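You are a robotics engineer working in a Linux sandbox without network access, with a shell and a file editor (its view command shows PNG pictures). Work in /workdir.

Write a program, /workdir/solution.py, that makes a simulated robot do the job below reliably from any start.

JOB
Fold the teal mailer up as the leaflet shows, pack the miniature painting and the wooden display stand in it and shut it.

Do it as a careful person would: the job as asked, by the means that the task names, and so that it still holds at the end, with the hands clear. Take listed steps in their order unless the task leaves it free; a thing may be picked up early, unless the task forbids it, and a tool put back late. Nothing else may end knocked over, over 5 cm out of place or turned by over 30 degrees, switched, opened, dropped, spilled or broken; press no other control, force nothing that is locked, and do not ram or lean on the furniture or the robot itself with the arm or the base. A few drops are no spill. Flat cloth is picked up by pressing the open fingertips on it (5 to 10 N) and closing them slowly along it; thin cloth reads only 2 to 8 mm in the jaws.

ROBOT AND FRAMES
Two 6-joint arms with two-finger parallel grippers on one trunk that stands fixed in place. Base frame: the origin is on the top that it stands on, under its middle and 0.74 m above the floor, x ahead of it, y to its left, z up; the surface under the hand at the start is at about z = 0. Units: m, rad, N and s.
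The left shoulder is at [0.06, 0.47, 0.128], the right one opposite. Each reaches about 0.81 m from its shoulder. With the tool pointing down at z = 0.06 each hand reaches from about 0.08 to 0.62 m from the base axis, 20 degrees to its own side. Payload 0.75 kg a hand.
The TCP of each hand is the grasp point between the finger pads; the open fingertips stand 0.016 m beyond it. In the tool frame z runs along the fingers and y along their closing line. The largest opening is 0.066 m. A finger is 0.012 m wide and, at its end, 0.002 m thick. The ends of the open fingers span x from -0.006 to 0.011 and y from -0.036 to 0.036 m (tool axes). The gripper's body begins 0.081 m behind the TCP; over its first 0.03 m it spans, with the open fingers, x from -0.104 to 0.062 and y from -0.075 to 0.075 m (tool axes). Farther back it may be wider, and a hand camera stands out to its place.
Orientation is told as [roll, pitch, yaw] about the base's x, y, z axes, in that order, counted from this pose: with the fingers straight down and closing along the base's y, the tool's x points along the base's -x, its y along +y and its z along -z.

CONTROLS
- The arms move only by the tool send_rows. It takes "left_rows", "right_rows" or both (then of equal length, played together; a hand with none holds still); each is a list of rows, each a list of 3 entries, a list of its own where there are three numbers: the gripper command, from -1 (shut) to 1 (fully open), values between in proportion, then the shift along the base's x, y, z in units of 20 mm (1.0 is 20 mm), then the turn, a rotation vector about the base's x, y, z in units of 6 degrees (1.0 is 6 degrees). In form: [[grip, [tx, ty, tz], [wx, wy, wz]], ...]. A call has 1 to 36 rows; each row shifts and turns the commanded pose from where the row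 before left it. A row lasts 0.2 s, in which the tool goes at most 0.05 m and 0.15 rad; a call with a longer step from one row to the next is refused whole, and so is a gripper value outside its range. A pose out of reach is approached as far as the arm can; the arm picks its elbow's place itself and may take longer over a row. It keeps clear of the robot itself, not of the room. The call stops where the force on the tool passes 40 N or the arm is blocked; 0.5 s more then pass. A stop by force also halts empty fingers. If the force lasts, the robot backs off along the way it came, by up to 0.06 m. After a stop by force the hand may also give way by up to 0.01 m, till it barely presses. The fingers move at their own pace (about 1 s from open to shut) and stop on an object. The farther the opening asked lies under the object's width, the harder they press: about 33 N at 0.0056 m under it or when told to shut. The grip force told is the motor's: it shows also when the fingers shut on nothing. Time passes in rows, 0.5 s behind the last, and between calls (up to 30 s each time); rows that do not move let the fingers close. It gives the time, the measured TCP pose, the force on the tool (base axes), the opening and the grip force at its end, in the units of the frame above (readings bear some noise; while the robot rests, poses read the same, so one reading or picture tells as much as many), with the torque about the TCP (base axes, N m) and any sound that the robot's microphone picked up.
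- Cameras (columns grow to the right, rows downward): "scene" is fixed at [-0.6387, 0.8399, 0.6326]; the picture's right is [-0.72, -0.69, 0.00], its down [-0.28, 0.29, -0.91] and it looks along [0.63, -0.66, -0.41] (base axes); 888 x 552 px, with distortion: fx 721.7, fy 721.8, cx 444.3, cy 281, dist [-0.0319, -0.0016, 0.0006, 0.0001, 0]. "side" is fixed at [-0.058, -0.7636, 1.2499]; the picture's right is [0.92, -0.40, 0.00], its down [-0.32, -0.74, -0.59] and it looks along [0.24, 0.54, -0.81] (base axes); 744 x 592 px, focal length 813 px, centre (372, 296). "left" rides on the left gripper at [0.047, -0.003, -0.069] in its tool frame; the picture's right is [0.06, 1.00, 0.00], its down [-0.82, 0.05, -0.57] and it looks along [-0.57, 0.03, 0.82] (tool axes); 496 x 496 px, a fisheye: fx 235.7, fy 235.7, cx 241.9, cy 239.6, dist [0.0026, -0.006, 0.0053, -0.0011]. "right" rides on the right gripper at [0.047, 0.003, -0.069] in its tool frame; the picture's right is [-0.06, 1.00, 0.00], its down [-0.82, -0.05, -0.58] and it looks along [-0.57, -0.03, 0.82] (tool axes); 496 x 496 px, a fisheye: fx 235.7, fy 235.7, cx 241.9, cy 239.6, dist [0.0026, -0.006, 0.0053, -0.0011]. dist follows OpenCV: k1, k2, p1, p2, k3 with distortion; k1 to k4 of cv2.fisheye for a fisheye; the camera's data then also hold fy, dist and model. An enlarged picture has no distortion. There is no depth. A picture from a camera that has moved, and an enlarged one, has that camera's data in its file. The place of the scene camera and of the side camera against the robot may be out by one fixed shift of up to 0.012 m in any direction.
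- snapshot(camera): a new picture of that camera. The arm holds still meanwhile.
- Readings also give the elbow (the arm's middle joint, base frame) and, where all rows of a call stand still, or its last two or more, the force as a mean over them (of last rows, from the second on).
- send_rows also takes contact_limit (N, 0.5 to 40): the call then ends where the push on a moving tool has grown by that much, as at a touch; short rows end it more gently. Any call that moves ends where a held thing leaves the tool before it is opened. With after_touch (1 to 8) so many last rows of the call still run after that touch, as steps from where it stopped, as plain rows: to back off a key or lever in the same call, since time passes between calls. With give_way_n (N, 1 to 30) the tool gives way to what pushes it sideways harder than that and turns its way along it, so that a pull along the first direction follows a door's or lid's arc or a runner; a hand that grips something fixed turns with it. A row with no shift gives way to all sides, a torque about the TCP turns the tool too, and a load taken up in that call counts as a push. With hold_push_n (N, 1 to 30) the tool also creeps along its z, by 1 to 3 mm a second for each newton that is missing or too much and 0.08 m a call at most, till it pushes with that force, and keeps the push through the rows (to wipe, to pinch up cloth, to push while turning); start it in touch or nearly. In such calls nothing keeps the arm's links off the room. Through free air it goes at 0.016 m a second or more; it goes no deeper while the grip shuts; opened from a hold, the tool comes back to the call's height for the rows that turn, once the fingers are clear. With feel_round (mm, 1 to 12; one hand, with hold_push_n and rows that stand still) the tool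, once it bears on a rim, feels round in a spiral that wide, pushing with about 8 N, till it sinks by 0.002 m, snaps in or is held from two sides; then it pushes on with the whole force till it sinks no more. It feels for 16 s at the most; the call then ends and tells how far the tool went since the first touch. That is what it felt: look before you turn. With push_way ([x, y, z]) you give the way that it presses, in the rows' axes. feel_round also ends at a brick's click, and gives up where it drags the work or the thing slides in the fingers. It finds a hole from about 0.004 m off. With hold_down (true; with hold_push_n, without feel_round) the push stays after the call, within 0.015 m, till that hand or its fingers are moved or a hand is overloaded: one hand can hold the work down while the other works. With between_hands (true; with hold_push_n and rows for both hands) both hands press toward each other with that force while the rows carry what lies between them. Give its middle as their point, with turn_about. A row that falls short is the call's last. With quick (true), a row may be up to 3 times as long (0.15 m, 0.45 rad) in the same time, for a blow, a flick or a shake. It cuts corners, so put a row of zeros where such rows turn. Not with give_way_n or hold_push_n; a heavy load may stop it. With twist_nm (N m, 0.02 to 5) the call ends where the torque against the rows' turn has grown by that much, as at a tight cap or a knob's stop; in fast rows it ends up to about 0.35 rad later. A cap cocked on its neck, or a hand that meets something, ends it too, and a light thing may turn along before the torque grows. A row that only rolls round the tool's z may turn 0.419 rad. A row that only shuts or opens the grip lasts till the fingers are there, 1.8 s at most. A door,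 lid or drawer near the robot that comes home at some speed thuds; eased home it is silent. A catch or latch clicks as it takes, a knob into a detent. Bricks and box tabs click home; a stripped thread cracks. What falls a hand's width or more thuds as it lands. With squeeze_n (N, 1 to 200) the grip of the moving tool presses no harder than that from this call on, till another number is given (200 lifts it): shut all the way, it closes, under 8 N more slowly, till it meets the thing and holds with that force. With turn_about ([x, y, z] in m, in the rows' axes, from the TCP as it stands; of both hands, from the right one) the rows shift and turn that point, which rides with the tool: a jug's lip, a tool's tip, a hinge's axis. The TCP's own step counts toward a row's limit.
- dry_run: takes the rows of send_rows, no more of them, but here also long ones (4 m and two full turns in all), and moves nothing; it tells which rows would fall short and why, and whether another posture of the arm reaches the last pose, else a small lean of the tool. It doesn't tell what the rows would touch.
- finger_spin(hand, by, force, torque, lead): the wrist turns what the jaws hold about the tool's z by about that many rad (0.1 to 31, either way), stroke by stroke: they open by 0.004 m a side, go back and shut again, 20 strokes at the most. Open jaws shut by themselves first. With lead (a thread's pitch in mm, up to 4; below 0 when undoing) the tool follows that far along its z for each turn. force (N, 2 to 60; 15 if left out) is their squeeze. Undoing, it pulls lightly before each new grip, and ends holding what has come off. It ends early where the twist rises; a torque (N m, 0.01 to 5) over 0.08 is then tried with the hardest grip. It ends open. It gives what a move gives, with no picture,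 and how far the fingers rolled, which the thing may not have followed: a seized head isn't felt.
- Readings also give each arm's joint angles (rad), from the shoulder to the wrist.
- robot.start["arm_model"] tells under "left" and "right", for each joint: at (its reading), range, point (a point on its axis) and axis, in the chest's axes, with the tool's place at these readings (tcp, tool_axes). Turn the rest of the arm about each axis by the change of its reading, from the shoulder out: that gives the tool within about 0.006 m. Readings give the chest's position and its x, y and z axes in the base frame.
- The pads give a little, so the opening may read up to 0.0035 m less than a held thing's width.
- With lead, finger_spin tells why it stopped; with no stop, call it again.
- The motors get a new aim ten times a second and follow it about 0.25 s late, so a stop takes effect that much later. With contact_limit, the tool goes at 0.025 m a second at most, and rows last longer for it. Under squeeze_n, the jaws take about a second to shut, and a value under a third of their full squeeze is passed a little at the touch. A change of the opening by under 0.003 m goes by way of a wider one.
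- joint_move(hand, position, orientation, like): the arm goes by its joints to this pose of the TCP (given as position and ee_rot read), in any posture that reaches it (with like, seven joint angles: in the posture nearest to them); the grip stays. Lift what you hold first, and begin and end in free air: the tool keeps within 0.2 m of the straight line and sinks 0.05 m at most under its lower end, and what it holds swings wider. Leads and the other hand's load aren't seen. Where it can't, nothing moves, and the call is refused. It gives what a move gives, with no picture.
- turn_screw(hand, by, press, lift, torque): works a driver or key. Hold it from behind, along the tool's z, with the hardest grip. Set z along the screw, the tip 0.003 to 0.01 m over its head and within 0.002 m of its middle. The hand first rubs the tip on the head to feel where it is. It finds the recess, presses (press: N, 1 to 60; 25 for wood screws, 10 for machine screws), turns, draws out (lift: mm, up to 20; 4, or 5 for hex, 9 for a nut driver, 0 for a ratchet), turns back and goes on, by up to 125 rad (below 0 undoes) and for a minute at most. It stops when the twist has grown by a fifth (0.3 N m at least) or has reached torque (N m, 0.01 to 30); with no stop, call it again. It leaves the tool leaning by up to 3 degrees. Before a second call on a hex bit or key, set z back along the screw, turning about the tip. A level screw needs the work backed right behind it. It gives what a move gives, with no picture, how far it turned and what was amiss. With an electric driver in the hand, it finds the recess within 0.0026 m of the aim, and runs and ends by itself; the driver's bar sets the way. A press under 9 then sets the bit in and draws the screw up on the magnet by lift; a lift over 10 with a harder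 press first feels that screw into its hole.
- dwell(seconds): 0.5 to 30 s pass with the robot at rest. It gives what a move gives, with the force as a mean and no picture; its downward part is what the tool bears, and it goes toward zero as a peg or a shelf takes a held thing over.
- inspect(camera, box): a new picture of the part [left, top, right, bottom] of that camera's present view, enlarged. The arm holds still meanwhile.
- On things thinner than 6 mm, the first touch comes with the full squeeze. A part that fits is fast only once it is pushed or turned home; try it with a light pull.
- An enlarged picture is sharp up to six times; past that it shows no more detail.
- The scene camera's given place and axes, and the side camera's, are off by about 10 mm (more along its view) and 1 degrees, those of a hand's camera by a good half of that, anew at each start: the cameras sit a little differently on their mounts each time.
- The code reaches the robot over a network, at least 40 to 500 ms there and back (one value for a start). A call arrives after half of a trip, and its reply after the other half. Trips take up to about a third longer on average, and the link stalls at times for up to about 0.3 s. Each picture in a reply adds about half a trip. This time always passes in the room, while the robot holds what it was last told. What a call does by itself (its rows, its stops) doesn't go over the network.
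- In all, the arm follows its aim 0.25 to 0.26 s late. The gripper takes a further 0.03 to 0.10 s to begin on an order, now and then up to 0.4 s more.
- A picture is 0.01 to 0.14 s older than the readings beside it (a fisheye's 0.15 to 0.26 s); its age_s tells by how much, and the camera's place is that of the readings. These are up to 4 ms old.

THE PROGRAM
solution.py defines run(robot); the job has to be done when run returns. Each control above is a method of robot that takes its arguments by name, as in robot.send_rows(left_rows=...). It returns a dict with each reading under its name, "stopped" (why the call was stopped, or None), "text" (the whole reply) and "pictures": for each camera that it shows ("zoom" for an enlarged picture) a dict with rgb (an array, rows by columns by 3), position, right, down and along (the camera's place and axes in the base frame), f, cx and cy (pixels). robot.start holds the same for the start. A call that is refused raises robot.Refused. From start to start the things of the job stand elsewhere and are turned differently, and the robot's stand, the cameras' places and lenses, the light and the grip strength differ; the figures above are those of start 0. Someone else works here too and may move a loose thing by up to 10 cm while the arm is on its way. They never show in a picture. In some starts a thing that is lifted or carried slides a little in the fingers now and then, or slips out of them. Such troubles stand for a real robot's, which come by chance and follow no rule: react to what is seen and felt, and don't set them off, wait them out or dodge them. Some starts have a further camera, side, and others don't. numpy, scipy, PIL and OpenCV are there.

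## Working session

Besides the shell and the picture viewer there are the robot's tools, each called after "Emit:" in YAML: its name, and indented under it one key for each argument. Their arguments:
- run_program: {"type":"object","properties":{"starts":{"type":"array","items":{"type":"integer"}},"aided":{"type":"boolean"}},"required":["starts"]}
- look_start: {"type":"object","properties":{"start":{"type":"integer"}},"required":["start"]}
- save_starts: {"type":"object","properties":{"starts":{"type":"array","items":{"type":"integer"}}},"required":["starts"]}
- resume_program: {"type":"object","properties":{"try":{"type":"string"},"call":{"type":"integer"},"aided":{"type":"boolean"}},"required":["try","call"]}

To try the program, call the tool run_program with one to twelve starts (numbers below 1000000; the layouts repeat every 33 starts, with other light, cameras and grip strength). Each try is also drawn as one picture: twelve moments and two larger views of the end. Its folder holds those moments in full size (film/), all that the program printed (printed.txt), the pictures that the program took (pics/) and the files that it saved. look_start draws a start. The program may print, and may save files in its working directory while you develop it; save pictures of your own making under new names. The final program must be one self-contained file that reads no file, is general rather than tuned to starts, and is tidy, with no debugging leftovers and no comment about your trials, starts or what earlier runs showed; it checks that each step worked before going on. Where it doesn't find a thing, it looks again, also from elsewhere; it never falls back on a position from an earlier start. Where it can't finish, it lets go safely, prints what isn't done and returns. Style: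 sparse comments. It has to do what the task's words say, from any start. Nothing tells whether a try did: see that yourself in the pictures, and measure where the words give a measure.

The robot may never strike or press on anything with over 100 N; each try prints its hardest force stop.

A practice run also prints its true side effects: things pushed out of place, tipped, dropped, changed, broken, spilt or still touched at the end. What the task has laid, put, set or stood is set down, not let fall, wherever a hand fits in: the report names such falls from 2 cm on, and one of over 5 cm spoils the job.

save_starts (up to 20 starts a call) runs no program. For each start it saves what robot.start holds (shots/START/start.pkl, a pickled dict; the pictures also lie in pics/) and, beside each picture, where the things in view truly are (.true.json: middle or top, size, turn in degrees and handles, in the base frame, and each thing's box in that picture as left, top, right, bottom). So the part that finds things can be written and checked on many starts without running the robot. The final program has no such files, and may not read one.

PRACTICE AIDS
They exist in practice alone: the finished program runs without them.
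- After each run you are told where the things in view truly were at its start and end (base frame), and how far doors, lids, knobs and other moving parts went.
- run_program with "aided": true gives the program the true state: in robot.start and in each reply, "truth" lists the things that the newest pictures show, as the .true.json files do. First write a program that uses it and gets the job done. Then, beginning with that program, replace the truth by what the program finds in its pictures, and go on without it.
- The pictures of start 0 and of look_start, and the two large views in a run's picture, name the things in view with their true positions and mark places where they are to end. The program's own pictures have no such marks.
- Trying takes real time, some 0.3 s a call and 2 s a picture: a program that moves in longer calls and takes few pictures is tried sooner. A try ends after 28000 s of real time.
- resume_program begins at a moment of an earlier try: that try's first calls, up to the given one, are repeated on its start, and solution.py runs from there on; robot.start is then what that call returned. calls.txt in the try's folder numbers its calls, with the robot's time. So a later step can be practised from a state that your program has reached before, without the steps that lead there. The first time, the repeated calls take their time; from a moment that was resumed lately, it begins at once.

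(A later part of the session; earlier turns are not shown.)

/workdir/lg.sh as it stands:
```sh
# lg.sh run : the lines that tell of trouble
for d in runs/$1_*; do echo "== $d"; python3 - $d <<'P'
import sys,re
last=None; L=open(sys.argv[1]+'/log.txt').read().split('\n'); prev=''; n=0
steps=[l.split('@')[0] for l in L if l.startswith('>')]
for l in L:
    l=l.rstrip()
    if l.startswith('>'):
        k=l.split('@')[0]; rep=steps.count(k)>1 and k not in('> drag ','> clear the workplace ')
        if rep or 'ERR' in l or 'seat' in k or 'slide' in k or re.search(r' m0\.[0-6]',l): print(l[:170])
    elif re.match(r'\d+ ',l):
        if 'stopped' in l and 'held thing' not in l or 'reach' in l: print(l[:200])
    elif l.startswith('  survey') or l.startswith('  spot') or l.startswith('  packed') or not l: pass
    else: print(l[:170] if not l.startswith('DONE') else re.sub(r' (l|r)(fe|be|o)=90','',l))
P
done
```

Emit:
run_program:
  starts: [53,100,101,104,105,109,112,114]
  aided: true

```text
start 53: the program ran to its end; ended at 1073 s after 468 calls; force stops 0; side effects: none; picture: runs/080_start53/film.png
truly, at the start (base frame, m): teal mailer middle [0.17, -0.038, 0.002], turned -74.0 degrees; miniature painting middle [0.236, 0.222, 0.008], turned -22.0 degrees; teal mailer inside top [0.174, -0.037, 0.003], turned -74.0 degrees; wooden display stand middle [0.076, -0.289, 0.008], turned -6.0 degrees; teal mailer left lid wing middle [0.324, 0.133, 0.002], turned to 0.0 degrees (shut 90.0, open 0.0); leaflet middle [0.533, -0.412, 0.133], turned -93.0 degrees; teal mailer lid middle [0.357, 0.017, 0.002], turned to -0.0 degrees (shut 90.0, open 0.0); teal mailer tuck flap middle [0.446, 0.043, 0.002], turned to -0.0 degrees (shut 90.0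, open 0.0); orange colour block middle [0.338, -0.34, 0.008], turned -7.0 degrees; teal mailer left back ear middle [0.225, 0.119, 0.002], turned to 0.0 degrees (shut 90.0, open 0.0); teal mailer back wall middle [0.264, -0.01, 0.002], turned to -0.0 degrees (shut 90.0, open 0.0); blue colour block middle [0.538, 0.12, 0.008], turned -177.0 degrees; teal mailer right lid wing middle [0.392, -0.099, 0.002], turned to 0.0 degrees (shut 90.0, open 0.0); teal mailer left outer wall middle [0.131, 0.096, 0.002], turned to 0.0 degrees (shut 90.0, open 0.0); teal mailer right inner wall middle [0.228, -0.239, 0.002], turned to 0.0 degrees (shut 90.0, open 0.0); teal mailer left wall top middle [0.121, 0.13, 0.002], turned to 0.0 degrees (shut 90.0, open 0.0)
truly, at the end (base frame, m): teal mailer middle [0.252, 0.024, 0.002], turned -99.0 degrees; miniature painting middle [0.26, 0.06, 0.011], turned -8.0 degrees; teal mailer inside top [0.256, 0.024, 0.003], turned -99.0 degrees; wooden display stand middle [0.249, -0.012, 0.011], turned 172.0 degrees; teal mailer left wall top middle [0.268, 0.128, 0.065], turned to 84.7 degrees (shut 90.0, open 0.0); teal mailer right wall top middle [0.237, -0.08, 0.065], turned to 84.6 degrees (shut 90.0, open 0.0); teal mailer left front ear middle [0.23, 0.134, 0.033], turned to 89.6 degrees (shut 90.0, open 0.0); teal mailer left lid wing middle [0.269, 0.12, 0.039], turned to 89.1 degrees (shut 90.0, open 0.0); teal mailer left outer wall middle [0.268, 0.131, 0.033], turned to 89.6 degrees (shut 90.0, open 0.0); teal mailer right front ear middle [0.199, -0.074, 0.033], turned to 89.6 degrees (shut 90.0, open 0.0); teal mailer right outer wall middle [0.236, -0.083, 0.033], turned to 89.6 degrees (shut 90.0, open 0.0); teal mailer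 left inner wall middle [0.267, 0.124, 0.034], turned to 94.6 degrees (shut 90.0, open 0.0); teal mailer right lid wing middle [0.24, -0.073, 0.039], turned to 89.1 degrees (shut 90.0, open 0.0); teal mailer right inner wall middle [0.237, -0.076, 0.034], turned to 94.7 degrees (shut 90.0, open 0.0); teal mailer right back ear middle [0.274, -0.085, 0.032], turned to 89.6 degrees (shut 90.0, open 0.0); teal mailer left back ear middle [0.305, 0.123, 0.032], turned to 89.6 degrees (shut 90.0, open 0.0)
truly, parts that move: teal mailer left lid wing turns from 90 (shut) to 0 (open) degrees: 0 at the start, 0 to 150.1 on the way, 89.1 at the end; teal mailer lid turns from 90 (shut) to 0 (open) degrees: -0 at the start, -0.7 to 93.4 on the way, 93.4 at the end; teal mailer tuck flap turns from 90 (shut) to 0 (open) degrees: -0 at the start, -0 to 116 on the way, 85.9 at the end; teal mailer left back ear turns from 90 (shut) to 0 (open) degrees: 0 at the start, 0 to 139.8 on the way, 89.6 at the end; teal mailer back wall turns from 90 (shut) to 0 (open) degrees: -0 at the start, -0.1 to 129.6 on the way, 88.7 at the end; teal mailer right lid wing turns from 90 (shut) to 0 (open) degrees: 0 at the start, 0 to 153.7 on the way, 89.1 at the end; teal mailer left outer wall turns from 90 (shut) to 0 (open) degrees: 0 at the start, 0 to 90.4 on the way, 89.6 at the end; teal mailer right inner wall turns from 90 (shut) to 0 (open) degrees: 0 at the start, 0 to 109.6 on the way, 94.7 at the end

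start 100: the program ran to its end; ended at 992 s after 480 calls; force stops 0; side effects: none; picture: runs/080_start100/film.png
truly, at the start (base frame, m): teal mailer middle [0.196, 0.064, 0.002], turned -57.0 degrees; miniature painting middle [0.272, 0.398, 0.008], turned 22.0 degrees; teal mailer inside top [0.2, 0.067, 0.003], turned -57.0 degrees; wooden display stand middle [0.106, -0.195, 0.008], turned 46.0 degrees; teal mailer right outer wall middle [0.273, -0.053, 0.002], turned to 0.0 degrees (shut 90.0, open 0.0); teal mailer right back ear middle [0.351, 0.005, 0.002], turned to 0.0 degrees (shut 90.0, open 0.0); teal mailer right wall top middle [0.292, -0.082, 0.002], turned to 0.0 degrees (shut 90.0, open 0.0); teal mailer right inner wall middle [0.311, -0.111, 0.002], turned to 0.0 degrees (shut 90.0, open 0.0); teal mailer back wall middle [0.279, 0.118, 0.002], turned to -0.0 degrees (shut 90.0, open 0.0); teal mailer right front ear middle [0.189, -0.101, 0.002], turned to -0.0 degrees (shut 90.0, open 0.0); teal mailer right lid wing middle [0.427, 0.071, 0.002], turned to 0.0 degrees (shut 90.0, open 0.0); teal mailer front wall middle [0.115, 0.011, 0.002], turned to 0.0 degrees (shut 90.0, open 0.0); teal mailer lid middle [0.359, 0.171, 0.002], turned to -0.0 degrees (shut 90.0, open 0.0); teal mailer left lid wing middle [0.294, 0.273, 0.002], turned to 0.0 degrees (shut 90.0, open 0.0); orange colour block middle [0.338, -0.24, 0.008], turned -7.0 degrees; teal mailer tuck flap middle [0.437, 0.222, 0.002], turned to -0.0 degrees (shut 90.0, open 0.0)
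truly, at the end (base frame, m): teal mailer middle [0.251, 0.018, 0.002], turned -89.0 degrees; miniature painting middle [0.252, 0.053, 0.011], turned -178.0 degrees; teal mailer inside top [0.255, 0.018, 0.003], turned -89.0 degrees; wooden display stand middle [0.252, -0.019, 0.011], turned -179.0 degrees; teal mailer left wall top middle [0.249, 0.123, 0.064], turned to 94.8 degrees (shut 90.0, open 0.0); teal mailer right wall top middle [0.253, -0.087, 0.065], turned to 81.8 degrees (shut 90.0, open 0.0); teal mailer left front ear middle [0.21, 0.122, 0.033], turned to 89.6 degrees (shut 90.0, open 0.0); teal mailer left outer wall middle [0.249, 0.126, 0.033], turned to 89.6 degrees (shut 90.0, open 0.0); teal mailer left lid wing middle [0.252, 0.115, 0.039], turned to 89.0 degrees (shut 90.0, open 0.0); teal mailer right front ear middle [0.215, -0.088, 0.033], turned to 89.6 degrees (shut 90.0, open 0.0); teal mailer left inner wall middle [0.249, 0.119, 0.033], turned to 84.5 degrees (shut 90.0, open 0.0); teal mailer right outer wall middle [0.253, -0.091, 0.033], turned to 89.6 degrees (shut 90.0, open 0.0); teal mailer right inner wall middle [0.253, -0.084, 0.034], turned to 97.5 degrees (shut 90.0, open 0.0); teal mailer left back ear middle [0.286, 0.124, 0.033], turned to 89.6 degrees (shut 90.0, open 0.0); orange colour block middle [0.338, -0.247, 0.008], turned 10.0 degrees; teal mailer lid middle [0.255, 0.018, 0.062], turned to 94.0 degrees (shut 90.0, open 0.0)
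truly, parts that move: teal mailer right outer wall turns from 90 (shut) to 0 (open) degrees: 0 at the start, 0 to 90.4 on the way, 89.6 at the end; teal mailer right back ear turns from 90 (shut) to 0 (open) degrees: 0 at the start, -0.2 to 140.4 on the way, 89.6 at the end; teal mailer right wall top turns from 90 (shut) to 0 (open) degrees: 0 at the start, 0 to 98.7 on the way, 81.8 at the end; teal mailer right inner wall turns from 90 (shut) to 0 (open) degrees: 0 at the start, 0 to 109.6 on the way, 97.5 at the end; teal mailer back wall turns from 90 (shut) to 0 (open) degrees: -0 at the start, -0.1 to 133.4 on the way, 88 at the end; teal mailer right front ear turns from 90 (shut) to 0 (open) degrees: -0 at the start, -41.5 to 136.5 on the way, 89.6 at the end; teal mailer right lid wing turns from 90 (shut) to 0 (open) degrees: 0 at the start, 0 to 154.2 on the way, 89.8 at the end; teal mailer front wall turns from 90 (shut) to 0 (open) degrees: 0 at the start, 0 to 150.1 on the way, 86.7 at the end

start 101: the program ran to its end; ended at 378 s after 183 calls; force stops 4, the hardest at 40 N; side effects: none; picture: runs/080_start101/film.png
truly, at the start (base frame, m): teal mailer middle [0.179, 0.086, 0.002], turned -96.0 degrees; miniature painting middle [0.418, 0.399, 0.008], turned -112.0 degrees; teal mailer inside top [0.183, 0.086, 0.003], turned -96.0 degrees; wooden display stand middle [0.162, -0.361, 0.008], turned -157.0 degrees; teal mailer right lid wing middle [0.361, -0.055, 0.002], turned to 0.0 degrees (shut 90.0, open 0.0); teal mailer right back ear middle [0.261, -0.058, 0.002], turned to 0.0 degrees (shut 90.0, open 0.0); teal mailer lid middle [0.373, 0.065, 0.002], turned to -0.0 degrees (shut 90.0, open 0.0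); teal mailer back wall middle [0.277, 0.076, 0.002], turned to -0.0 degrees (shut 90.0, open 0.0); teal mailer tuck flap middle [0.465, 0.055, 0.002], turned to -0.0 degrees (shut 90.0, open 0.0); teal mailer right outer wall middle [0.164, -0.053, 0.002], turned to 0.0 degrees (shut 90.0, open 0.0); orange colour block middle [0.338, -0.24, 0.008], turned -7.0 degrees; teal mailer right wall top middle [0.16, -0.087, 0.002], turned to 0.0 degrees (shut 90.0, open 0.0); teal mailer right inner wall middle [0.157, -0.121, 0.002], turned to 0.0 degrees (shut 90.0, open 0.0); teal mailer left back ear middle [0.29, 0.21, 0.002], turned to 0.0 degrees (shut 90.0, open 0.0); teal mailer left lid wing middle [0.387, 0.185, 0.002], turned to 0.0 degrees (shut 90.0, open 0.0); teal mailer left inner wall middle [0.202, 0.294, 0.002], turned to 0.0 degrees (shut 90.0, open 0.0)
truly, at the end (base frame, m): teal mailer middle [0.233, 0.005, 0.002], turned -95.0 degrees; miniature painting middle [0.418, 0.399, 0.008], turned -112.0 degrees; teal mailer inside top [0.237, 0.005, 0.003], turned -95.0 degrees; wooden display stand middle [0.162, -0.361, 0.008], turned -157.0 degrees; teal mailer right lid wing middle [0.333, -0.126, 0.123], turned to 1.3 degrees (shut 90.0, open 0.0); teal mailer left lid wing middle [0.346, 0.113, 0.126], turned to 27.0 degrees (shut 90.0, open 0.0); teal mailer left front ear middle [0.152, 0.148, 0.014], turned to 0.0 degrees (shut 90.0, open 0.0); teal mailer right inner wall middle [0.214, -0.203, 0.002], turned to -0.0 degrees (shut 90.0, open 0.0); teal mailer left inner wall middle [0.253, 0.213, 0.002], turned to -0.0 degrees (shut 90.0, open 0.0); teal mailer right wall top middle [0.217, -0.169, 0.002], turned to -0.0 degrees (shut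 90.0, open 0.0); teal mailer right front ear middle [0.127, -0.12, 0.014], turned to -0.0 degrees (shut 90.0, open 0.0); teal mailer left wall top middle [0.25, 0.179, 0.002], turned to 0.0 degrees (shut 90.0, open 0.0); teal mailer right back ear middle [0.298, -0.137, 0.03], turned to -0.1 degrees (shut 90.0, open 0.0); teal mailer right outer wall middle [0.22, -0.134, 0.002], turned to 0.0 degrees (shut 90.0, open 0.0); teal mailer left outer wall middle [0.247, 0.144, 0.002], turned to 0.0 degrees (shut 90.0, open 0.0); teal mailer left back ear middle [0.323, 0.132, 0.03], turned to 0.1 degrees (shut 90.0, open 0.0)
truly, parts that move: teal mailer right lid wing turns from 90 (shut) to 0 (open) degrees: 0 at the start, 0 to 3.6 on the way, 1.3 at the end; teal mailer right back ear turns from 90 (shut) to 0 (open) degrees: 0 at the start, -0.1 to 0 on the way, -0.1 at the end; teal mailer lid turns from 90 (shut) to 0 (open) degrees: -0 at the start, -0.8 to 12 on the way, 0.5 at the end; teal mailer back wall turns from 90 (shut) to 0 (open) degrees: -0 at the start, -0.1 to 129.8 on the way, 69 at the end; teal mailer tuck flap turns from 90 (shut) to 0 (open) degrees: -0 at the start, -0 to 0.3 on the way, 0.3 at the end; teal mailer right outer wall turns from 90 (shut) to 0 (open) degrees: 0 at the start, 0 to 0.9 on the way, 0 at the end; teal mailer right wall top turns from 90 (shut) to 0 (open) degrees: 0 at the start, 0 to 0 on the way, -0 at the end; teal mailer right inner wall turns from 90 (shut) to 0 (open) degrees: 0 at the start, 0 to 0 on the way, -0 at the end

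start 104: the program ran to its end; ended at 950 s after 458 calls; force stops 0; side effects: none; picture: runs/080_start104/film.png
truly, at the start (base frame, m): teal mailer middle [0.163, 0.096, 0.002], turned -82.0 degrees; miniature painting middle [0.271, 0.33, 0.008], turned 15.0 degrees; teal mailer inside top [0.167, 0.097, 0.003], turned -82.0 degrees; wooden display stand middle [0.188, -0.34, 0.008], turned 68.0 degrees; teal mailer right back ear middle [0.276, -0.025, 0.002], turned to 0.0 degrees (shut 90.0, open 0.0); teal mailer right lid wing middle [0.373, 0.003, 0.002], turned to 0.0 degrees (shut 90.0, open 0.0); teal mailer right outer wall middle [0.181, -0.043, 0.002], turned to 0.0 degrees (shut 90.0, open 0.0); teal mailer back wall middle [0.26, 0.109, 0.002], turned to -0.0 degrees (shut 90.0, open 0.0); teal mailer right wall top middle [0.186, -0.077, 0.002], turned to 0.0 degrees (shut 90.0, open 0.0); teal mailer left lid wing middle [0.341, 0.242, 0.002], turned to 0.0 degrees (shut 90.0, open 0.0); teal mailer right inner wall middle [0.191, -0.111, 0.002], turned to 0.0 degrees (shut 90.0, open 0.0); teal mailer lid middle [0.355, 0.122, 0.002], turned to -0.0 degrees (shut 90.0, open 0.0); teal mailer left back ear middle [0.24, 0.243, 0.002], turned to 0.0 degrees (shut 90.0, open 0.0); teal mailer tuck flap middle [0.447, 0.135, 0.002], turned to -0.0 degrees (shut 90.0, open 0.0); teal mailer right front ear middle [0.085, -0.05, 0.002], turned to -0.0 degrees (shut 90.0, open 0.0); orange colour block middle [0.338, -0.24, 0.008], turned -7.0 degrees
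truly, at the end (base frame, m): teal mailer middle [0.255, 0.025, 0.002], turned -94.0 degrees; miniature painting middle [0.261, 0.06, 0.011], turned -3.0 degrees; teal mailer inside top [0.259, 0.025, 0.003], turned -94.0 degrees; teal mailer left wall top middle [0.262, 0.13, 0.064], turned to 95.0 degrees (shut 90.0, open 0.0); teal mailer left front ear middle [0.224, 0.133, 0.033], turned to 89.6 degrees (shut 90.0, open 0.0); teal mailer right wall top middle [0.248, -0.08, 0.065], turned to 84.2 degrees (shut 90.0, open 0.0); teal mailer left outer wall middle [0.262, 0.133, 0.033], turned to 89.6 degrees (shut 90.0, open 0.0); teal mailer left lid wing middle [0.264, 0.122, 0.039], turned to 89.6 degrees (shut 90.0, open 0.0); teal mailer left inner wall middle [0.262, 0.127, 0.033], turned to 85.2 degrees (shut 90.0, open 0.0); teal mailer right front ear middle [0.209, -0.077, 0.033], turned to 89.6 degrees (shut 90.0, open 0.0); teal mailer left back ear middle [0.299, 0.127, 0.033], turned to 89.6 degrees (shut 90.0, open 0.0); teal mailer right outer wall middle [0.247, -0.083, 0.033], turned to 89.6 degrees (shut 90.0, open 0.0); teal mailer right lid wing middle [0.251, -0.072, 0.039], turned to 89.1 degrees (shut 90.0, open 0.0); teal mailer right inner wall middle [0.248, -0.076, 0.034], turned to 95.2 degrees (shut 90.0, open 0.0); orange colour block middle [0.338, -0.24, 0.008], turned -7.0 degrees; teal mailer right back ear middle [0.285, -0.082, 0.033], turned to 89.6 degrees (shut 90.0, open 0.0)
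truly, parts that move: teal mailer right back ear turns from 90 (shut) to 0 (open) degrees: 0 at the start, 0 to 141.3 on the way, 89.6 at the end; teal mailer right lid wing turns from 90 (shut) to 0 (open) degrees: 0 at the start, 0 to 153.8 on the way, 89.1 at the end; teal mailer right outer wall turns from 90 (shut) to 0 (open) degrees: 0 at the start, 0 to 90.4 on the way, 89.6 at the end; teal mailer back wall turns from 90 (shut) to 0 (open) degrees: -0 at the start, -0.1 to 127.8 on the way, 88.4 at the end; teal mailer right wall top turns from 90 (shut) to 0 (open) degrees: 0 at the start, 0 to 99.4 on the way, 84.2 at the end; teal mailer left lid wing turns from 90 (shut) to 0 (open) degrees: 0 at the start, 0 to 157 on the way, 89.6 at the end; teal mailer right inner wall turns from 90 (shut) to 0 (open) degrees: 0 at the start, 0 to 109.3 on the way, 95.2 at the end; teal mailer lid turns from 90 (shut) to 0 (open) degrees: -0 at the start, -3.9 to 93.7 on the way, 93.6 at the end

start 105: the program ran to its end; ended at 1141 s after 499 calls; force stops 0; side effects: none; picture: runs/080_start105/film.png
truly, at the start (base frame, m): teal mailer middle [0.204, 0.03, 0.002], turned -68.0 degrees; miniature painting middle [0.344, 0.318, 0.008], turned -21.0 degrees; teal mailer inside top [0.207, 0.031, 0.003], turned -68.0 degrees; wooden display stand middle [0.133, -0.251, 0.008], turned 138.0 degrees; teal mailer right back ear middle [0.344, -0.058, 0.002], turned to 0.0 degrees (shut 90.0, open 0.0); teal mailer right outer wall middle [0.257, -0.1, 0.002], turned to 0.0 degrees (shut 90.0, open 0.0); teal mailer right wall top middle [0.27, -0.132, 0.002], turned to 0.0 degrees (shut 90.0, open 0.0); teal mailer right lid wing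 middle [0.431, -0.008, 0.002], turned to 0.0 degrees (shut 90.0, open 0.0); teal mailer right inner wall middle [0.283, -0.164, 0.002], turned to 0.0 degrees (shut 90.0, open 0.0); teal mailer back wall middle [0.295, 0.067, 0.002], turned to -0.0 degrees (shut 90.0, open 0.0); orange colour block middle [0.338, -0.24, 0.008], turned -7.0 degrees; teal mailer lid middle [0.384, 0.103, 0.002], turned to -0.0 degrees (shut 90.0, open 0.0); teal mailer right front ear middle [0.165, -0.131, 0.002], turned to -0.0 degrees (shut 90.0, open 0.0); teal mailer left lid wing middle [0.34, 0.216, 0.002], turned to 0.0 degrees (shut 90.0, open 0.0); teal mailer left back ear middle [0.243, 0.191, 0.002], turned to 0.0 degrees (shut 90.0, open 0.0); leaflet middle [0.515, -0.306, 0.133], turned -92.0 degrees
truly, at the end (base frame, m): teal mailer middle [0.268, 0.013, 0.002], turned -93.0 degrees; miniature painting middle [0.268, 0.049, 0.011], turned -2.0 degrees; teal mailer inside top [0.272, 0.013, 0.003], turned -93.0 degrees; wooden display stand middle [0.267, -0.023, 0.011], turned -2.0 degrees; teal mailer right wall top middle [0.262, -0.092, 0.064], turned to 91.9 degrees (shut 90.0, open 0.0); teal mailer left wall top middle [0.273, 0.118, 0.064], turned to 94.0 degrees (shut 90.0, open 0.0); teal mailer right front ear middle [0.224, -0.09, 0.033], turned to 89.6 degrees (shut 90.0, open 0.0); teal mailer left front ear middle [0.235, 0.12, 0.033], turned to 89.6 degrees (shut 90.0, open 0.0); teal mailer right outer wall middle [0.262, -0.095, 0.033], turned to 89.6 degrees (shut 90.0, open 0.0); teal mailer right lid wing middle [0.264, -0.084, 0.039], turned to 89.0 degrees (shut 90.0, open 0.0); teal mailer right inner wall middle [0.262, -0.088, 0.033],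 turned to 87.4 degrees (shut 90.0, open 0.0); teal mailer left lid wing middle [0.274, 0.11, 0.039], turned to 89.0 degrees (shut 90.0, open 0.0); teal mailer left outer wall middle [0.273, 0.121, 0.033], turned to 89.6 degrees (shut 90.0, open 0.0); teal mailer left inner wall middle [0.273, 0.114, 0.033], turned to 85.4 degrees (shut 90.0, open 0.0); teal mailer right back ear middle [0.299, -0.094, 0.032], turned to 89.6 degrees (shut 90.0, open 0.0); orange colour block middle [0.35, -0.251, 0.008], turned 3.0 degrees
truly, parts that move: teal mailer right back ear turns from 90 (shut) to 0 (open) degrees: 0 at the start, -0.2 to 142.6 on the way, 89.6 at the end; teal mailer right outer wall turns from 90 (shut) to 0 (open) degrees: 0 at the start, 0 to 90.4 on the way, 89.6 at the end; teal mailer right wall top turns from 90 (shut) to 0 (open) degrees: 0 at the start, 0 to 99.6 on the way, 91.9 at the end; teal mailer right lid wing turns from 90 (shut) to 0 (open) degrees: 0 at the start, 0 to 155.2 on the way, 89 at the end; teal mailer right inner wall turns from 90 (shut) to 0 (open) degrees: 0 at the start, 0 to 110.9 on the way, 87.4 at the end; teal mailer back wall turns from 90 (shut) to 0 (open) degrees: -0 at the start, -0.1 to 131.4 on the way, 89.4 at the end; teal mailer lid turns from 90 (shut) to 0 (open) degrees: -0 at the start, -2.1 to 92.5 on the way, 92.5 at the end; teal mailer right front ear turns from 90 (shut) to 0 (open) degrees: -0 at the start, -54.5 to 139.2 on the way, 89.6 at the end

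start 109: the program ran to its end; ended at 999 s after 469 calls; force stops 1, the hardest at 40 N; side effects: none; picture: runs/080_start109/film.png
truly, at the start (base frame, m): teal mailer middle [0.158, 0.003, 0.002], turned -93.0 degrees; miniature painting middle [0.434, 0.264, 0.008], turned -21.0 degrees; teal mailer inside top [0.162, 0.002, 0.003], turned -93.0 degrees; wooden display stand middle [0.146, -0.337, 0.008], turned -123.0 degrees; teal mailer right lid wing middle [0.347, -0.129, 0.002], turned to 0.0 degrees (shut 90.0, open 0.0); orange colour block middle [0.288, -0.29, 0.008], turned -7.0 degrees; leaflet middle [0.485, -0.361, 0.133], turned -93.0 degrees; teal mailer left lid wing middle [0.361, 0.112, 0.002], turned to 0.0 degrees (shut 90.0, open 0.0); teal mailer right back ear middle [0.247, -0.138, 0.002], turned to 0.0 degrees (shut 90.0, open 0.0); teal mailer left back ear middle [0.263, 0.132, 0.002], turned to 0.0 degrees (shut 90.0, open 0.0); teal mailer lid middle [0.352, -0.009, 0.002], turned to -0.0 degrees (shut 90.0, open 0.0); blue colour block middle [0.488, 0.17, 0.008], turned -177.0 degrees; teal mailer back wall middle [0.256, -0.003, 0.002], turned to -0.0 degrees (shut 90.0, open 0.0); teal mailer tuck flap middle [0.445, -0.014, 0.002], turned to -0.0 degrees (shut 90.0, open 0.0); teal mailer left outer wall middle [0.166, 0.142, 0.002], turned to 0.0 degrees (shut 90.0, open 0.0); teal mailer left wall top middle [0.168, 0.177, 0.002], turned to 0.0 degrees (shut 90.0, open 0.0)
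truly, at the end (base frame, m): teal mailer middle [0.257, 0.017, 0.002], turned -93.0 degrees; miniature painting middle [0.259, 0.052, 0.011], turned -2.0 degrees; teal mailer inside top [0.261, 0.017, 0.003], turned -93.0 degrees; wooden display stand middle [0.26, -0.019, 0.011], turned -3.0 degrees; teal mailer left wall top middle [0.262, 0.122, 0.064], turned to 94.2 degrees (shut 90.0, open 0.0); teal mailer right wall top middle [0.252, -0.088, 0.065], turned to 90.5 degrees (shut 90.0, open 0.0); teal mailer left front ear middle [0.224, 0.124, 0.033], turned to 89.6 degrees (shut 90.0, open 0.0); orange colour block middle [0.288, -0.29, 0.008], turned -7.0 degrees; teal mailer left lid wing middle [0.261, 0.114, 0.039], turned to 89.0 degrees (shut 90.0, open 0.0); teal mailer left outer wall middle [0.262, 0.125, 0.033], turned to 89.6 degrees (shut 90.0, open 0.0); teal mailer left inner wall middle [0.262, 0.118, 0.033], turned to 85.1 degrees (shut 90.0, open 0.0); teal mailer right outer wall middle [0.251, -0.091, 0.033], turned to 89.6 degrees (shut 90.0, open 0.0); teal mailer right lid wing middle [0.252, -0.08, 0.039], turned to 89.1 degrees (shut 90.0, open 0.0); teal mailer right inner wall middle [0.252, -0.084, 0.033], turned to 88.9 degrees (shut 90.0, open 0.0); teal mailer left back ear middle [0.298, 0.12, 0.031], turned to 89.6 degrees (shut 90.0, open 0.0); teal mailer right back ear middle [0.288, -0.09, 0.031], turned to 89.6 degrees (shut 90.0, open 0.0)
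truly, parts that move: teal mailer right lid wing turns from 90 (shut) to 0 (open) degrees: 0 at the start, 0 to 157.4 on the way, 89.1 at the end; teal mailer left lid wing turns from 90 (shut) to 0 (open) degrees: 0 at the start, 0 to 158.7 on the way, 89 at the end; teal mailer right back ear turns from 90 (shut) to 0 (open) degrees: 0 at the start, 0 to 139.8 on the way, 89.6 at the end; teal mailer left back ear turns from 90 (shut) to 0 (open) degrees: 0 at the start, 0 to 138.7 on the way, 89.6 at the end; teal mailer lid turns from 90 (shut) to 0 (open) degrees: -0 at the start, -0.7 to 90.8 on the way, 90.8 at the end; teal mailer back wall turns from 90 (shut) to 0 (open) degrees: -0 at the start, -0.1 to 128.6 on the way, 91.2 at the end; teal mailer tuck flap turns from 90 (shut) to 0 (open) degrees: -0 at the start, -0 to 123.9 on the way, 88.8 at the end; teal mailer left outer wall turns from 90 (shut) to 0 (open) degrees: 0 at the start, 0 to 90.4 on the way, 89.6 at the end

start 112: the program ran to its end; ended at 994 s after 470 calls; force stops 0; side effects: none; picture: runs/080_start112/film.png
truly, at the start (base frame, m): teal mailer middle [0.159, 0.015, 0.002], turned -93.0 degrees; miniature painting middle [0.506, 0.272, 0.008], turned -131.0 degrees; teal mailer inside top [0.163, 0.014, 0.003], turned -93.0 degrees; wooden display stand middle [0.236, -0.323, 0.008], turned 137.0 degrees; teal mailer right back ear middle [0.249, -0.125, 0.002], turned to 0.0 degrees (shut 90.0, open 0.0); teal mailer left lid wing middle [0.361, 0.125, 0.002], turned to 0.0 degrees (shut 90.0, open 0.0); teal mailer right lid wing middle [0.349, -0.116, 0.002], turned to 0.0 degrees (shut 90.0, open 0.0); teal mailer right outer wall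 middle [0.152, -0.125, 0.002], turned to 0.0 degrees (shut 90.0, open 0.0); teal mailer left back ear middle [0.263, 0.144, 0.002], turned to 0.0 degrees (shut 90.0, open 0.0); teal mailer back wall middle [0.257, 0.009, 0.002], turned to -0.0 degrees (shut 90.0, open 0.0); teal mailer right wall top middle [0.15, -0.16, 0.002], turned to 0.0 degrees (shut 90.0, open 0.0); teal mailer right inner wall middle [0.148, -0.194, 0.002], turned to 0.0 degrees (shut 90.0, open 0.0); teal mailer lid middle [0.353, 0.004, 0.002], turned to -0.0 degrees (shut 90.0, open 0.0); blue colour block middle [0.538, 0.17, 0.008], turned -177.0 degrees; orange colour block middle [0.338, -0.29, 0.008], turned -7.0 degrees; teal mailer tuck flap middle [0.446, -0.001, 0.002], turned to -0.0 degrees (shut 90.0, open 0.0)
truly, at the end (base frame, m): teal mailer middle [0.247, 0.007, 0.002], turned -97.0 degrees; miniature painting middle [0.253, 0.041, 0.011], turned -5.0 degrees; wooden display stand middle [0.242, -0.031, 0.011], turned -7.0 degrees; teal mailer right wall top middle [0.235, -0.097, 0.065], turned to 85.0 degrees (shut 90.0, open 0.0); teal mailer left wall top middle [0.259, 0.112, 0.064], turned to 94.9 degrees (shut 90.0, open 0.0); teal mailer right front ear middle [0.197, -0.093, 0.033], turned to 89.6 degrees (shut 90.0, open 0.0); teal mailer right outer wall middle [0.235, -0.101, 0.033], turned to 89.6 degrees (shut 90.0, open 0.0); teal mailer left front ear middle [0.221, 0.116, 0.033], turned to 89.6 degrees (shut 90.0, open 0.0); teal mailer right lid wing middle [0.239, -0.09, 0.039], turned to 89.1 degrees (shut 90.0, open 0.0); teal mailer right inner wall middle [0.236, -0.093, 0.034], turned to 94.3 degrees (shut 90.0, open 0.0); teal mailer left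 outer wall middle [0.26, 0.115, 0.033], turned to 89.6 degrees (shut 90.0, open 0.0); teal mailer left lid wing middle [0.261, 0.104, 0.039], turned to 89.0 degrees (shut 90.0, open 0.0); teal mailer left inner wall middle [0.259, 0.108, 0.033], turned to 84.5 degrees (shut 90.0, open 0.0); orange colour block middle [0.338, -0.29, 0.008], turned -7.0 degrees; teal mailer left back ear middle [0.296, 0.107, 0.033], turned to 89.6 degrees (shut 90.0, open 0.0); teal mailer lid middle [0.25, 0.007, 0.062], turned to 93.7 degrees (shut 90.0, open 0.0)
truly, parts that move: teal mailer right back ear turns from 90 (shut) to 0 (open) degrees: 0 at the start, 0 to 143.4 on the way, 89.6 at the end; teal mailer left lid wing turns from 90 (shut) to 0 (open) degrees: 0 at the start, 0 to 155.8 on the way, 89 at the end; teal mailer right lid wing turns from 90 (shut) to 0 (open) degrees: 0 at the start, 0 to 156.4 on the way, 89.1 at the end; teal mailer right outer wall turns from 90 (shut) to 0 (open) degrees: 0 at the start, 0 to 90.4 on the way, 89.6 at the end; teal mailer left back ear turns from 90 (shut) to 0 (open) degrees: 0 at the start, 0 to 139.2 on the way, 89.6 at the end; teal mailer back wall turns from 90 (shut) to 0 (open) degrees: -0 at the start, -0.1 to 127.1 on the way, 88.3 at the end; teal mailer right wall top turns from 90 (shut) to 0 (open) degrees: 0 at the start, 0 to 99.4 on the way, 85 at the end; teal mailer right inner wall turns from 90 (shut) to 0 (open) degrees: 0 at the start, 0 to 109 on the way, 94.3 at the end

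start 114: the program ran to its end; ended at 932 s after 452 calls; force stops 0; side effects: none; picture: runs/080_start114/film.png
truly, at the start (base frame, m): teal mailer middle [0.179, 0.061, 0.002], turned -83.0 degrees; miniature painting middle [0.31, 0.31, 0.008], turned -173.0 degrees; teal mailer inside top [0.183, 0.062, 0.003], turned -83.0 degrees; wooden display stand middle [0.128, -0.308, 0.008], turned 169.0 degrees; teal mailer right back ear middle [0.291, -0.062, 0.002], turned to 0.0 degrees (shut 90.0, open 0.0); teal mailer right outer wall middle [0.195, -0.078, 0.002], turned to 0.0 degrees (shut 90.0, open 0.0); teal mailer right wall top middle [0.199, -0.113, 0.002], turned to 0.0 degrees (shut 90.0, open 0.0); teal mailer right inner wall middle [0.203, -0.147, 0.002], turned to 0.0 degrees (shut 90.0, open 0.0); teal mailer right lid wing middle [0.388, -0.036, 0.002], turned to 0.0 degrees (shut 90.0, open 0.0); teal mailer left lid wing middle [0.36, 0.203, 0.002], turned to 0.0 degrees (shut 90.0, open 0.0); teal mailer left back ear middle [0.26, 0.206, 0.002], turned to 0.0 degrees (shut 90.0, open 0.0); teal mailer back wall middle [0.277, 0.072, 0.002], turned to -0.0 degrees (shut 90.0, open 0.0); teal mailer lid middle [0.372, 0.083, 0.002], turned to -0.0 degrees (shut 90.0, open 0.0); orange colour block middle [0.338, -0.24, 0.008], turned -7.0 degrees; teal mailer right front ear middle [0.099, -0.084, 0.002], turned to -0.0 degrees (shut 90.0, open 0.0); teal mailer left outer wall middle [0.163, 0.2, 0.002], turned to 0.0 degrees (shut 90.0, open 0.0)
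truly, at the end (base frame, m): teal mailer middle [0.265, 0.013, 0.002], turned -101.0 degrees; miniature painting middle [0.274, 0.048, 0.011], turned 171.0 degrees; teal mailer inside top [0.269, 0.012, 0.003], turned -101.0 degrees; wooden display stand middle [0.258, -0.025, 0.011], turned -12.0 degrees; teal mailer right wall top middle [0.244, -0.09, 0.065], turned to 83.2 degrees (shut 90.0, open 0.0); teal mailer left wall top middle [0.286, 0.116, 0.064], turned to 92.9 degrees (shut 90.0, open 0.0); teal mailer left front ear middle [0.249, 0.123, 0.033], turned to 89.6 degrees (shut 90.0, open 0.0); teal mailer right outer wall middle [0.243, -0.094, 0.033], turned to 89.6 degrees (shut 90.0, open 0.0); teal mailer right front ear middle [0.207, -0.083, 0.033], turned to 89.6 degrees (shut 90.0, open 0.0); teal mailer right lid wing middle [0.245, -0.083, 0.039], turned to 89.1 degrees (shut 90.0, open 0.0); teal mailer right inner wall middle [0.244, -0.087, 0.034], turned to 96.1 degrees (shut 90.0, open 0.0); teal mailer left lid wing middle [0.283, 0.108, 0.039], turned to 89.0 degrees (shut 90.0, open 0.0); teal mailer right back ear middle [0.279, -0.097, 0.031], turned to 89.6 degrees (shut 90.0, open 0.0); teal mailer left outer wall middle [0.286, 0.119, 0.033], turned to 89.6 degrees (shut 90.0, open 0.0); teal mailer left inner wall middle [0.285, 0.112, 0.033], turned to 86.5 degrees (shut 90.0, open 0.0); orange colour block middle [0.34, -0.241, 0.008], turned -11.0 degrees
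truly, parts that move: teal mailer right back ear turns from 90 (shut) to 0 (open) degrees: 0 at the start, 0 to 141.6 on the way, 89.6 at the end; teal mailer right outer wall turns from 90 (shut) to 0 (open) degrees: 0 at the start, 0 to 90.4 on the way, 89.6 at the end; teal mailer right wall top turns from 90 (shut) to 0 (open) degrees: 0 at the start, 0 to 99.8 on the way, 83.2 at the end; teal mailer right inner wall turns from 90 (shut) to 0 (open) degrees: 0 at the start, 0 to 101.6 on the way, 96.1 at the end; teal mailer right lid wing turns from 90 (shut) to 0 (open) degrees: 0 at the start, 0 to 153.4 on the way, 89.1 at the end; teal mailer left lid wing turns from 90 (shut) to 0 (open) degrees: 0 at the start, 0 to 149.7 on the way, 89 at the end; teal mailer left back ear turns from 90 (shut) to 0 (open) degrees: 0 at the start, 0 to 142 on the way, 89.6 at the end; teal mailer back wall turns from 90 (shut) to 0 (open) degrees: -0 at the start, -0.1 to 127.7 on the way, 91.2 at the end
```

```bash
cd /workdir; bash lg.sh 080
```

```text
== runs/080_start100
6 L[46 167 53] e[6 -3 3] F[-2 -2 0] w66.1 R[37 -169 50] e[-3 1 0] F[4 1 -1] w66.0 M=196,64,2,33,t0  left hand out of reach, approached as far as the arm can: row 7 (row 7: the arm would meet the robot
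cal 25 [196.  64.  33.] [4.2 0.3 0. ] sights [1.5 0.3] [0.5 0.4]
46 R[-256 -209 10] e[0 0 7] F[0 0 2] w39.5   right hand out of reach, approached as far as the arm can: row 3 (row 3: the arm would meet the robot's body; short by 0.004 m and 0.0 rad)
  aside display stand [  98. -251.   85.] [240.  14.   0.]
DONE 992.1 F=87 B=88 Lid=94 T=85 lt=95 li=84 lw=89 rt=82 ri=98 rw=90 M=251,18,2,1,t0
== runs/080_start101
cal 24 [179.  86.  -6.] [5.8 1.1 0.6] sights [2.6 0.1] [1.5 0.8]
128 L[-146 63 6] e[-113 -5 -37] F[1 0 0] w0.0 B=71 M=233,24,2,-6,t0 stopped in row 6 (left hand): the force on the tool passed its limit at 40
a hand was stopped on its way
> fold up the front wall @137 M=233,19,2,-6,t0
143 L[-153 70 6] e[-2 2 2] F[0 1 1] w0.0  stopped in row 3 (left hand): the force on the tool passed its limit at 40
a hand was stopped on its way
> fold up the front wall @152
158 L[-155 72 6] e[-4 4 2] F[0 0 0] w0.0  stopped in row 3 (left hand): the force on the tool passed its limit at 40
a hand was stopped on its way
> fold up the front wall @167 B=69 Lid=0 M=233,10,2,-5,t0
174 L[-148 64 6] e[-115 -4 -37] F[1 0 2] w0.0  stopped in row 5 (left hand): the force on the tool passed its limit at 40
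a hand was stopped on its way
> fold up the front wall @183 M=233,5,2,-5,t0
    Job.achieve(b, what, *a, **k); b.what = 'drag'
    ~~~~~~~~~~~^^^^^^^^^^^^^^^^^^
  File "solution.py", line 1332, in achieve
    raise Stuck(f'it did not work to {what}')
<run_path>.Stuck: it did not work to fold up the front wall
F=24 B=69 lw=27 rw=1 M=233,5,2,-5,t0
== runs/080_start104
cal 24 [163.  96.   8.] [ 0.6 -0.9 -0.5] sights [0.6 0.2] [1.1 0.3]
  aside painting [307. 341. -43.] [240.  14.   0.]
DONE 949.5 F=87 B=88 Lid=94 T=86 lt=95 li=85 lw=90 rt=84 ri=95 rw=89 M=255,25,2,-4,t0
== runs/080_start105
cal 25 [204.  30.  22.] [-2.6 -2.2  0.4] sights [1.5 0.6] [1.5 0.4]
  aside display stand [  98. -249. -180.] [240.  14.   0.]
> seat the left tabs @301   {lt: -12, li: 12}
> seat the right tabs @352   {lt: -12, li: 12, rt: -11, ri: 10}
DONE 1140.7 F=87 B=89 Lid=92 T=87 lt=94 li=85 lw=89 rt=92 ri=87 rw=89 M=268,13,2,-3,t0
== runs/080_start109
cal 24 [158.   3.  -3.] [-6.7  4.1  0.3] sights [2.  0.6] [3.1 0.1]
61 L[205 128 21] e[142 17 -129] F[2 -1 -1] w24.5 lw=25 M=159,-1,2,-5,t0 stopped in row 6 (right hand): the force on the tool passed its limit at 40
a hand was stopped on its way
> lift the lid @70 lw=23 M=158,-1,2,-5,t0
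> lift the lid @86
> seat the right tabs @304   {rt: -9, ri: 9}
> crease the right wing @414 F=88 lt=84 lw=50 ri=90 rw=60 M=255,16,2,-4,t0  {rt: -9, ri: 9}
> crease the right wing @430 Lid=6  {rt: -9, ri: 8}
DONE 998.5 F=88 B=91 Lid=91 T=89 lt=94 li=85 lw=89 rt=90 ri=89 rw=89 M=257,17,2,-3,t0
== runs/080_start112
cal 24 [159.  15.  -3.] [ 0.7 -1.  -0.1] sights [1.5 0.5] [1.1 0.3]
  aside display stand [ 249. -339.  134.] [240.  14.   0.]
the painting is not where it was
> pack the painting @322
> pack the painting @353
DONE 994.0 F=88 B=88 Lid=94 T=86 lt=95 li=84 lw=89 rt=85 ri=94 rw=89 M=247,7,2,-7,t0
== runs/080_start114
cal 24 [179.  61.   7.] [-9.3 -2.7 -0.4] sights [1.1 0.8] [2.6 0.5]
  aside painting [320. 343. 136.] [240.  14.   0.]
DONE 932.0 F=88 B=91 Lid=91 T=89 lt=93 li=86 lw=89 rt=83 ri=96 rw=89 M=265,13,2,-11,t0
== runs/080_start53
cal 25 [170. -38.  16.] [-2.7 -1.9  0.7] sights [0.7 0.6] [1.6 0.3]
  aside painting [346. 311. -38.] [240.  14.   0.]
DONE 1072.4 F=87 B=89 Lid=93 T=86 lt=85 li=95 lw=89 rt=85 ri=95 rw=89 M=252,24,2,-9,t0
```

```bash
cd /workdir; sed -n '/fold up the front wall @137/,/fold up the front wall @152/p' runs/080_start101/log.txt | cut -c1-150; for s in 53 109 114; do echo $s; sed -n '/crease the left wing/,$p' runs/080_start$s/log.txt | cut -c1-130 | tail -n +3; done; sed -n '/roll in the left/,/seat the left/p' runs/080_start105/log.txt | cut -c1-150; grep -A16 'crease the right wing @414' runs/080_start109/log.txt | cut -c1-150
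```

```text
> fold up the front wall @137 M=233,19,2,-6,t0   
138 R[21 -48 74] e[0 2 3] F[-1 -5 0] w0.1  
139 R[24 -33 10] e[0 -1 -2] F[-1 -3 1] w0.1  
140 R[25 -30 4] e[1 0 0] F[-1 -7 15] w0.1 B=70 M=233,20,2,-6,t0 
141 R[25 -30 5] e[1 0 0] F[0 -4 23] w0.1  
142 L[-181 94 38] e[-2 -1 1] F[-1 0 2] w0.0  
143 L[-153 70 6] e[-2 2 2] F[0 1 1] w0.0  stopped in row 3 (left hand): the force on the tool passed its limit at 40 
a hand was stopped on its way
144 L[-157 66 8] e[-4 -4 2] F[-1 2 2] w22.8  
145 L[-207 123 73] e[1 -1 3] F[0 -3 -2] w22.7  
146 R[24 -25 8] e[-1 4 4] F[-1 -2 -1] w22.9 M=233,15,2,-6,t0 
147 R[19 -55 105] e[0 5 5] F[0 1 -2] w22.9  
> fold up the front wall @152    
53
448 L[-1 102 77] e[-1 -2 1] F[-2 2 0] w0.0  
449 L[-1 103 68] e[-1 -1 1] F[1 -2 13] w0.0  
450 L[-1 103 68] e[-1 -1 0] F[2 -3 14] w0.0  
451 R[88 -12 264] e[3 -1 2] F[-4 -6 -3] w45.6 lt=82 li=97 
452 R[68 11 223] e[-2 1 4] F[1 1 2] w45.6 lt=83 li=96 
453 R[47 10 191] e[-1 0 -2] F[3 4 1] w54.6 Lid=8 T=83 
454 R[-5 9 137] e[8 -1 3] F[1 4 4] w52.0 B=88 Lid=38 T=113 lt=84 
455 R[-26 10 91] e[6 0 0] F[-2 0 4] w56.2 Lid=66 T=115 li=95 lw=88 
456 R[-26 10 81] e[7 0 0] F[-3 0 4] w54.3 Lid=73 T=116 rw=89 
457 R[-32 12 87] e[6 2 10] F[-1 -2 1] w51.7 Lid=72 T=108 lt=85 lw=89 M=254,27,2,-9,t0 stopped in row 2 (right hand): the held thin
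458 R[-34 12 79] e[8 2 6] F[-1 -5 3] w48.9 B=89 Lid=82 T=94 M=258,27,2,-8,t0 
459 R[-38 8 71] e[12 -2 -2] F[2 -2 13] w45.4 Lid=93 T=86 M=253,25,2,-9,t0 
461 R[-41 9 86] e[9 -1 0] F[-1 2 -3] w45.7 M=252,24,2,-9,t0 
462 L[10 146 135] e[10 -7 17] F[0 0 -2] w0.0 R[-28 -20 148] e[7 0 1] F[0 1 -2] w45.7  
> shut the lid @467    
DONE 1072.4 F=87 B=89 Lid=93 T=86 lfe=90 lbe=90 lo=90 lt=85 li=95 lw=89 rfe=90 rbe=90 ro=90 rt=85 ri=95 rw=89 M=252,24,2,-9,t0
109
448 L[-1 104 75] e[-1 0 -1] F[-2 2 0] w0.0  
449 L[-1 103 67] e[-1 -1 0] F[1 -1 12] w0.0 lt=85 
450 L[-1 103 67] e[-1 -1 -1] F[1 -2 17] w0.0 lt=91 li=88 
451 R[68 -10 255] e[1 1 -3] F[4 4 3] w47.6 lt=94 li=86 
452 R[48 10 217] e[-3 0 1] F[5 8 3] w47.6 li=85 
453 R[41 10 192] e[-1 0 1] F[5 6 3] w54.8 Lid=8 T=75 lt=95 
454 R[-6 8 140] e[7 -2 7] F[3 6 2] w52.8 B=89 Lid=33 T=111 
455 R[-25 9 98] e[7 -1 7] F[-2 0 6] w53.3 B=90 Lid=57 T=120 
456 R[-26 9 84] e[8 -1 4] F[-1 -2 3] w54.9 Lid=66 T=121 rt=90 
457 R[-27 9 84] e[10 -1 7] F[0 -1 3] w50.0 B=91 Lid=69 T=124 stopped in row 2 (right hand): the held thing left the tool; the comm
458 R[-28 12 87] e[14 2 14] F[0 3 2] w49.5 Lid=67 T=121 lt=94 M=262,19,2,-3,t0 stopped in row 2 (right hand): the held thing left 
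459 R[-32 12 87] e[10 2 14] F[-1 -4 3] w49.1 Lid=70 T=113 M=263,18,2,-3,t0 
460 R[-46 6 70] e[5 -4 -4] F[1 2 5] w46.5 Lid=91 T=89 M=257,17,2,-3,t0 
462 R[-46 9 91] e[5 -1 5] F[0 1 -3] w46.5  
463 L[9 142 139] e[9 -11 22] F[3 -3 -1] w0.0 R[-32 -18 153] e[2 1 5] F[1 2 -2] w46.5  
> shut the lid @468   {Lid: -6, lt: -13, li: 13, rt: -10, ri: 9} 
DONE 998.5 F=88 B=91 Lid=91 T=89 lfe=90 lbe=90 lo=90 lt=94 li=85 lw=89 rfe=90 rbe=90 ro=90 rt=90 ri=89 rw=89 M=257,17,2,-3,t0
114
432 L[0 103 77] e[0 -1 1] F[-4 2 1] w0.3  
433 L[-1 102 68] e[-1 -2 0] F[1 -1 13] w0.3  
434 L[-1 102 67] e[-1 -2 0] F[2 0 17] w0.3 lt=90 li=90 
435 R[79 -15 262] e[-2 -3 1] F[-4 -6 -4] w46.7 lt=92 li=88 
436 R[65 11 220] e[-1 1 2] F[0 2 2] w46.7  
437 R[44 11 189] e[2 1 -1] F[4 6 4] w55.2 Lid=7 T=84 lt=93 li=87 
438 R[-2 12 141] e[11 2 7] F[1 4 6] w54.3 B=91 Lid=27 T=116 lt=94 
439 R[-22 13 92] e[9 3 1] F[1 -1 0] w53.0 Lid=59 T=124 li=86 stopped in row 9 (right hand): the held thing left the tool; the comm
440 R[-25 13 89] e[9 3 8] F[0 4 4] w56.3 Lid=62 T=120 lt=93 M=270,15,2,-10,t0 
441 R[-23 15 97] e[15 5 20] F[-1 0 2] w51.6 Lid=59 M=272,15,2,-11,t0 stopped in row 2 (right hand): the held thing left the tool; 
442 R[-33 14 86] e[9 4 13] F[1 -2 5] w49.5 Lid=73 T=113 lw=89 rw=89 M=270,15,2,-11,t0 
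443 R[-45 9 71] e[5 -1 -2] F[1 3 10] w46.9 Lid=91 T=89 M=265,13,2,-11,t0 
445 R[-46 9 88] e[5 -1 3] F[0 0 -3] w46.6  
446 L[10 145 137] e[10 -8 20] F[0 0 -4] w0.3 R[-33 -19 153] e[2 1 6] F[0 2 -2] w46.6  
> shut the lid @451   {lt: -12, li: 11} 
DONE 932.0 F=88 B=91 Lid=91 T=89 lfe=90 lbe=90 lo=90 lt=93 li=86 lw=89 rfe=90 rbe=90 ro=90 rt=83 ri=96 rw=89 M=265,13,2,-11,t0
> roll in the left wall @290 F=87 B=91 Lid=1 lfe=90 lbe=90 lo=90 lt=80 li=99 lw=21 M=260,10,2,-3,t0  {lt: -40, li: -6} 
291 L[-13 104 123] e[-2 1 0] F[-2 4 -1] w0.0  
292 L[1 100 74] e[1 -3 0] F[0 -1 2] w0.0  
293 L[0 102 67] e[0 -1 1] F[0 -3 19] w0.0 lt=94 li=87  heard: click, click
294 L[0 103 67] e[0 1 0] F[1 -2 13] w0.0 li=86 M=260,10,3,-3,t1 
296 L[-5 103 92] e[1 1 0] F[0 0 -3] w0.0 lt=93 M=259,12,2,-3,t0 
> seat the left tabs @301   {lt: -12, li: 12} 
> crease the right wing @414 F=88 lt=84 lw=50 ri=90 rw=60 M=255,16,2,-4,t0  {rt: -9, ri: 9} 
415 L[-70 98 95] e[-1 1 -1] F[0 -1 3] w33.1 B=89 
416 L[-68 63 47] e[0 1 0] F[-1 2 1] w33.1  
417 L[-67 61 47] e[1 -1 0] F[-2 4 1] w2.5 M=256,15,2,-4,t0 
418 L[-68 60 47] e[0 -2 0] F[3 -4 9] w2.3  
419 L[-68 60 47] e[0 -2 0] F[1 -4 20] w2.3  
420 R[48 -179 156] e[1 -2 -1] F[1 0 2] w37.5  
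421 R[46 -139 142] e[-2 1 0] F[-2 -2 0] w37.5  
422 R[62 -68 141] e[5 -2 -1] F[-3 -5 2] w15.9 rw=157 M=259,17,2,-3,t0 
423 R[36 -66 140] e[2 0 0] F[4 2 -2] w65.9 Lid=7 rw=89 M=259,18,2,-2,t0 
424 R[34 -165 142] e[1 0 1] F[3 3 -2] w65.9 M=259,18,2,-3,t0 
425 L[-69 106 107] e[1 0 0] F[2 -4 0] w36.4 li=95 M=258,19,2,-3,t0 
> crease the right wing @430 Lid=6  {rt: -9, ri: 8} 
> crease the left wing @446 lw=89 rt=91 ri=89 M=260,17,2,-3,t0  {rt: -10, ri: 9} 
447 L[1 141 111] e[1 1 0] F[1 0 1] w0.0 B=88 
448 L[-1 104 75] e[-1 0 -1] F[-2 2 0] w0.0  
449 L[-1 103 67] e[-1 -1 0] F[1 -1 12] w0.0 lt=85 
```

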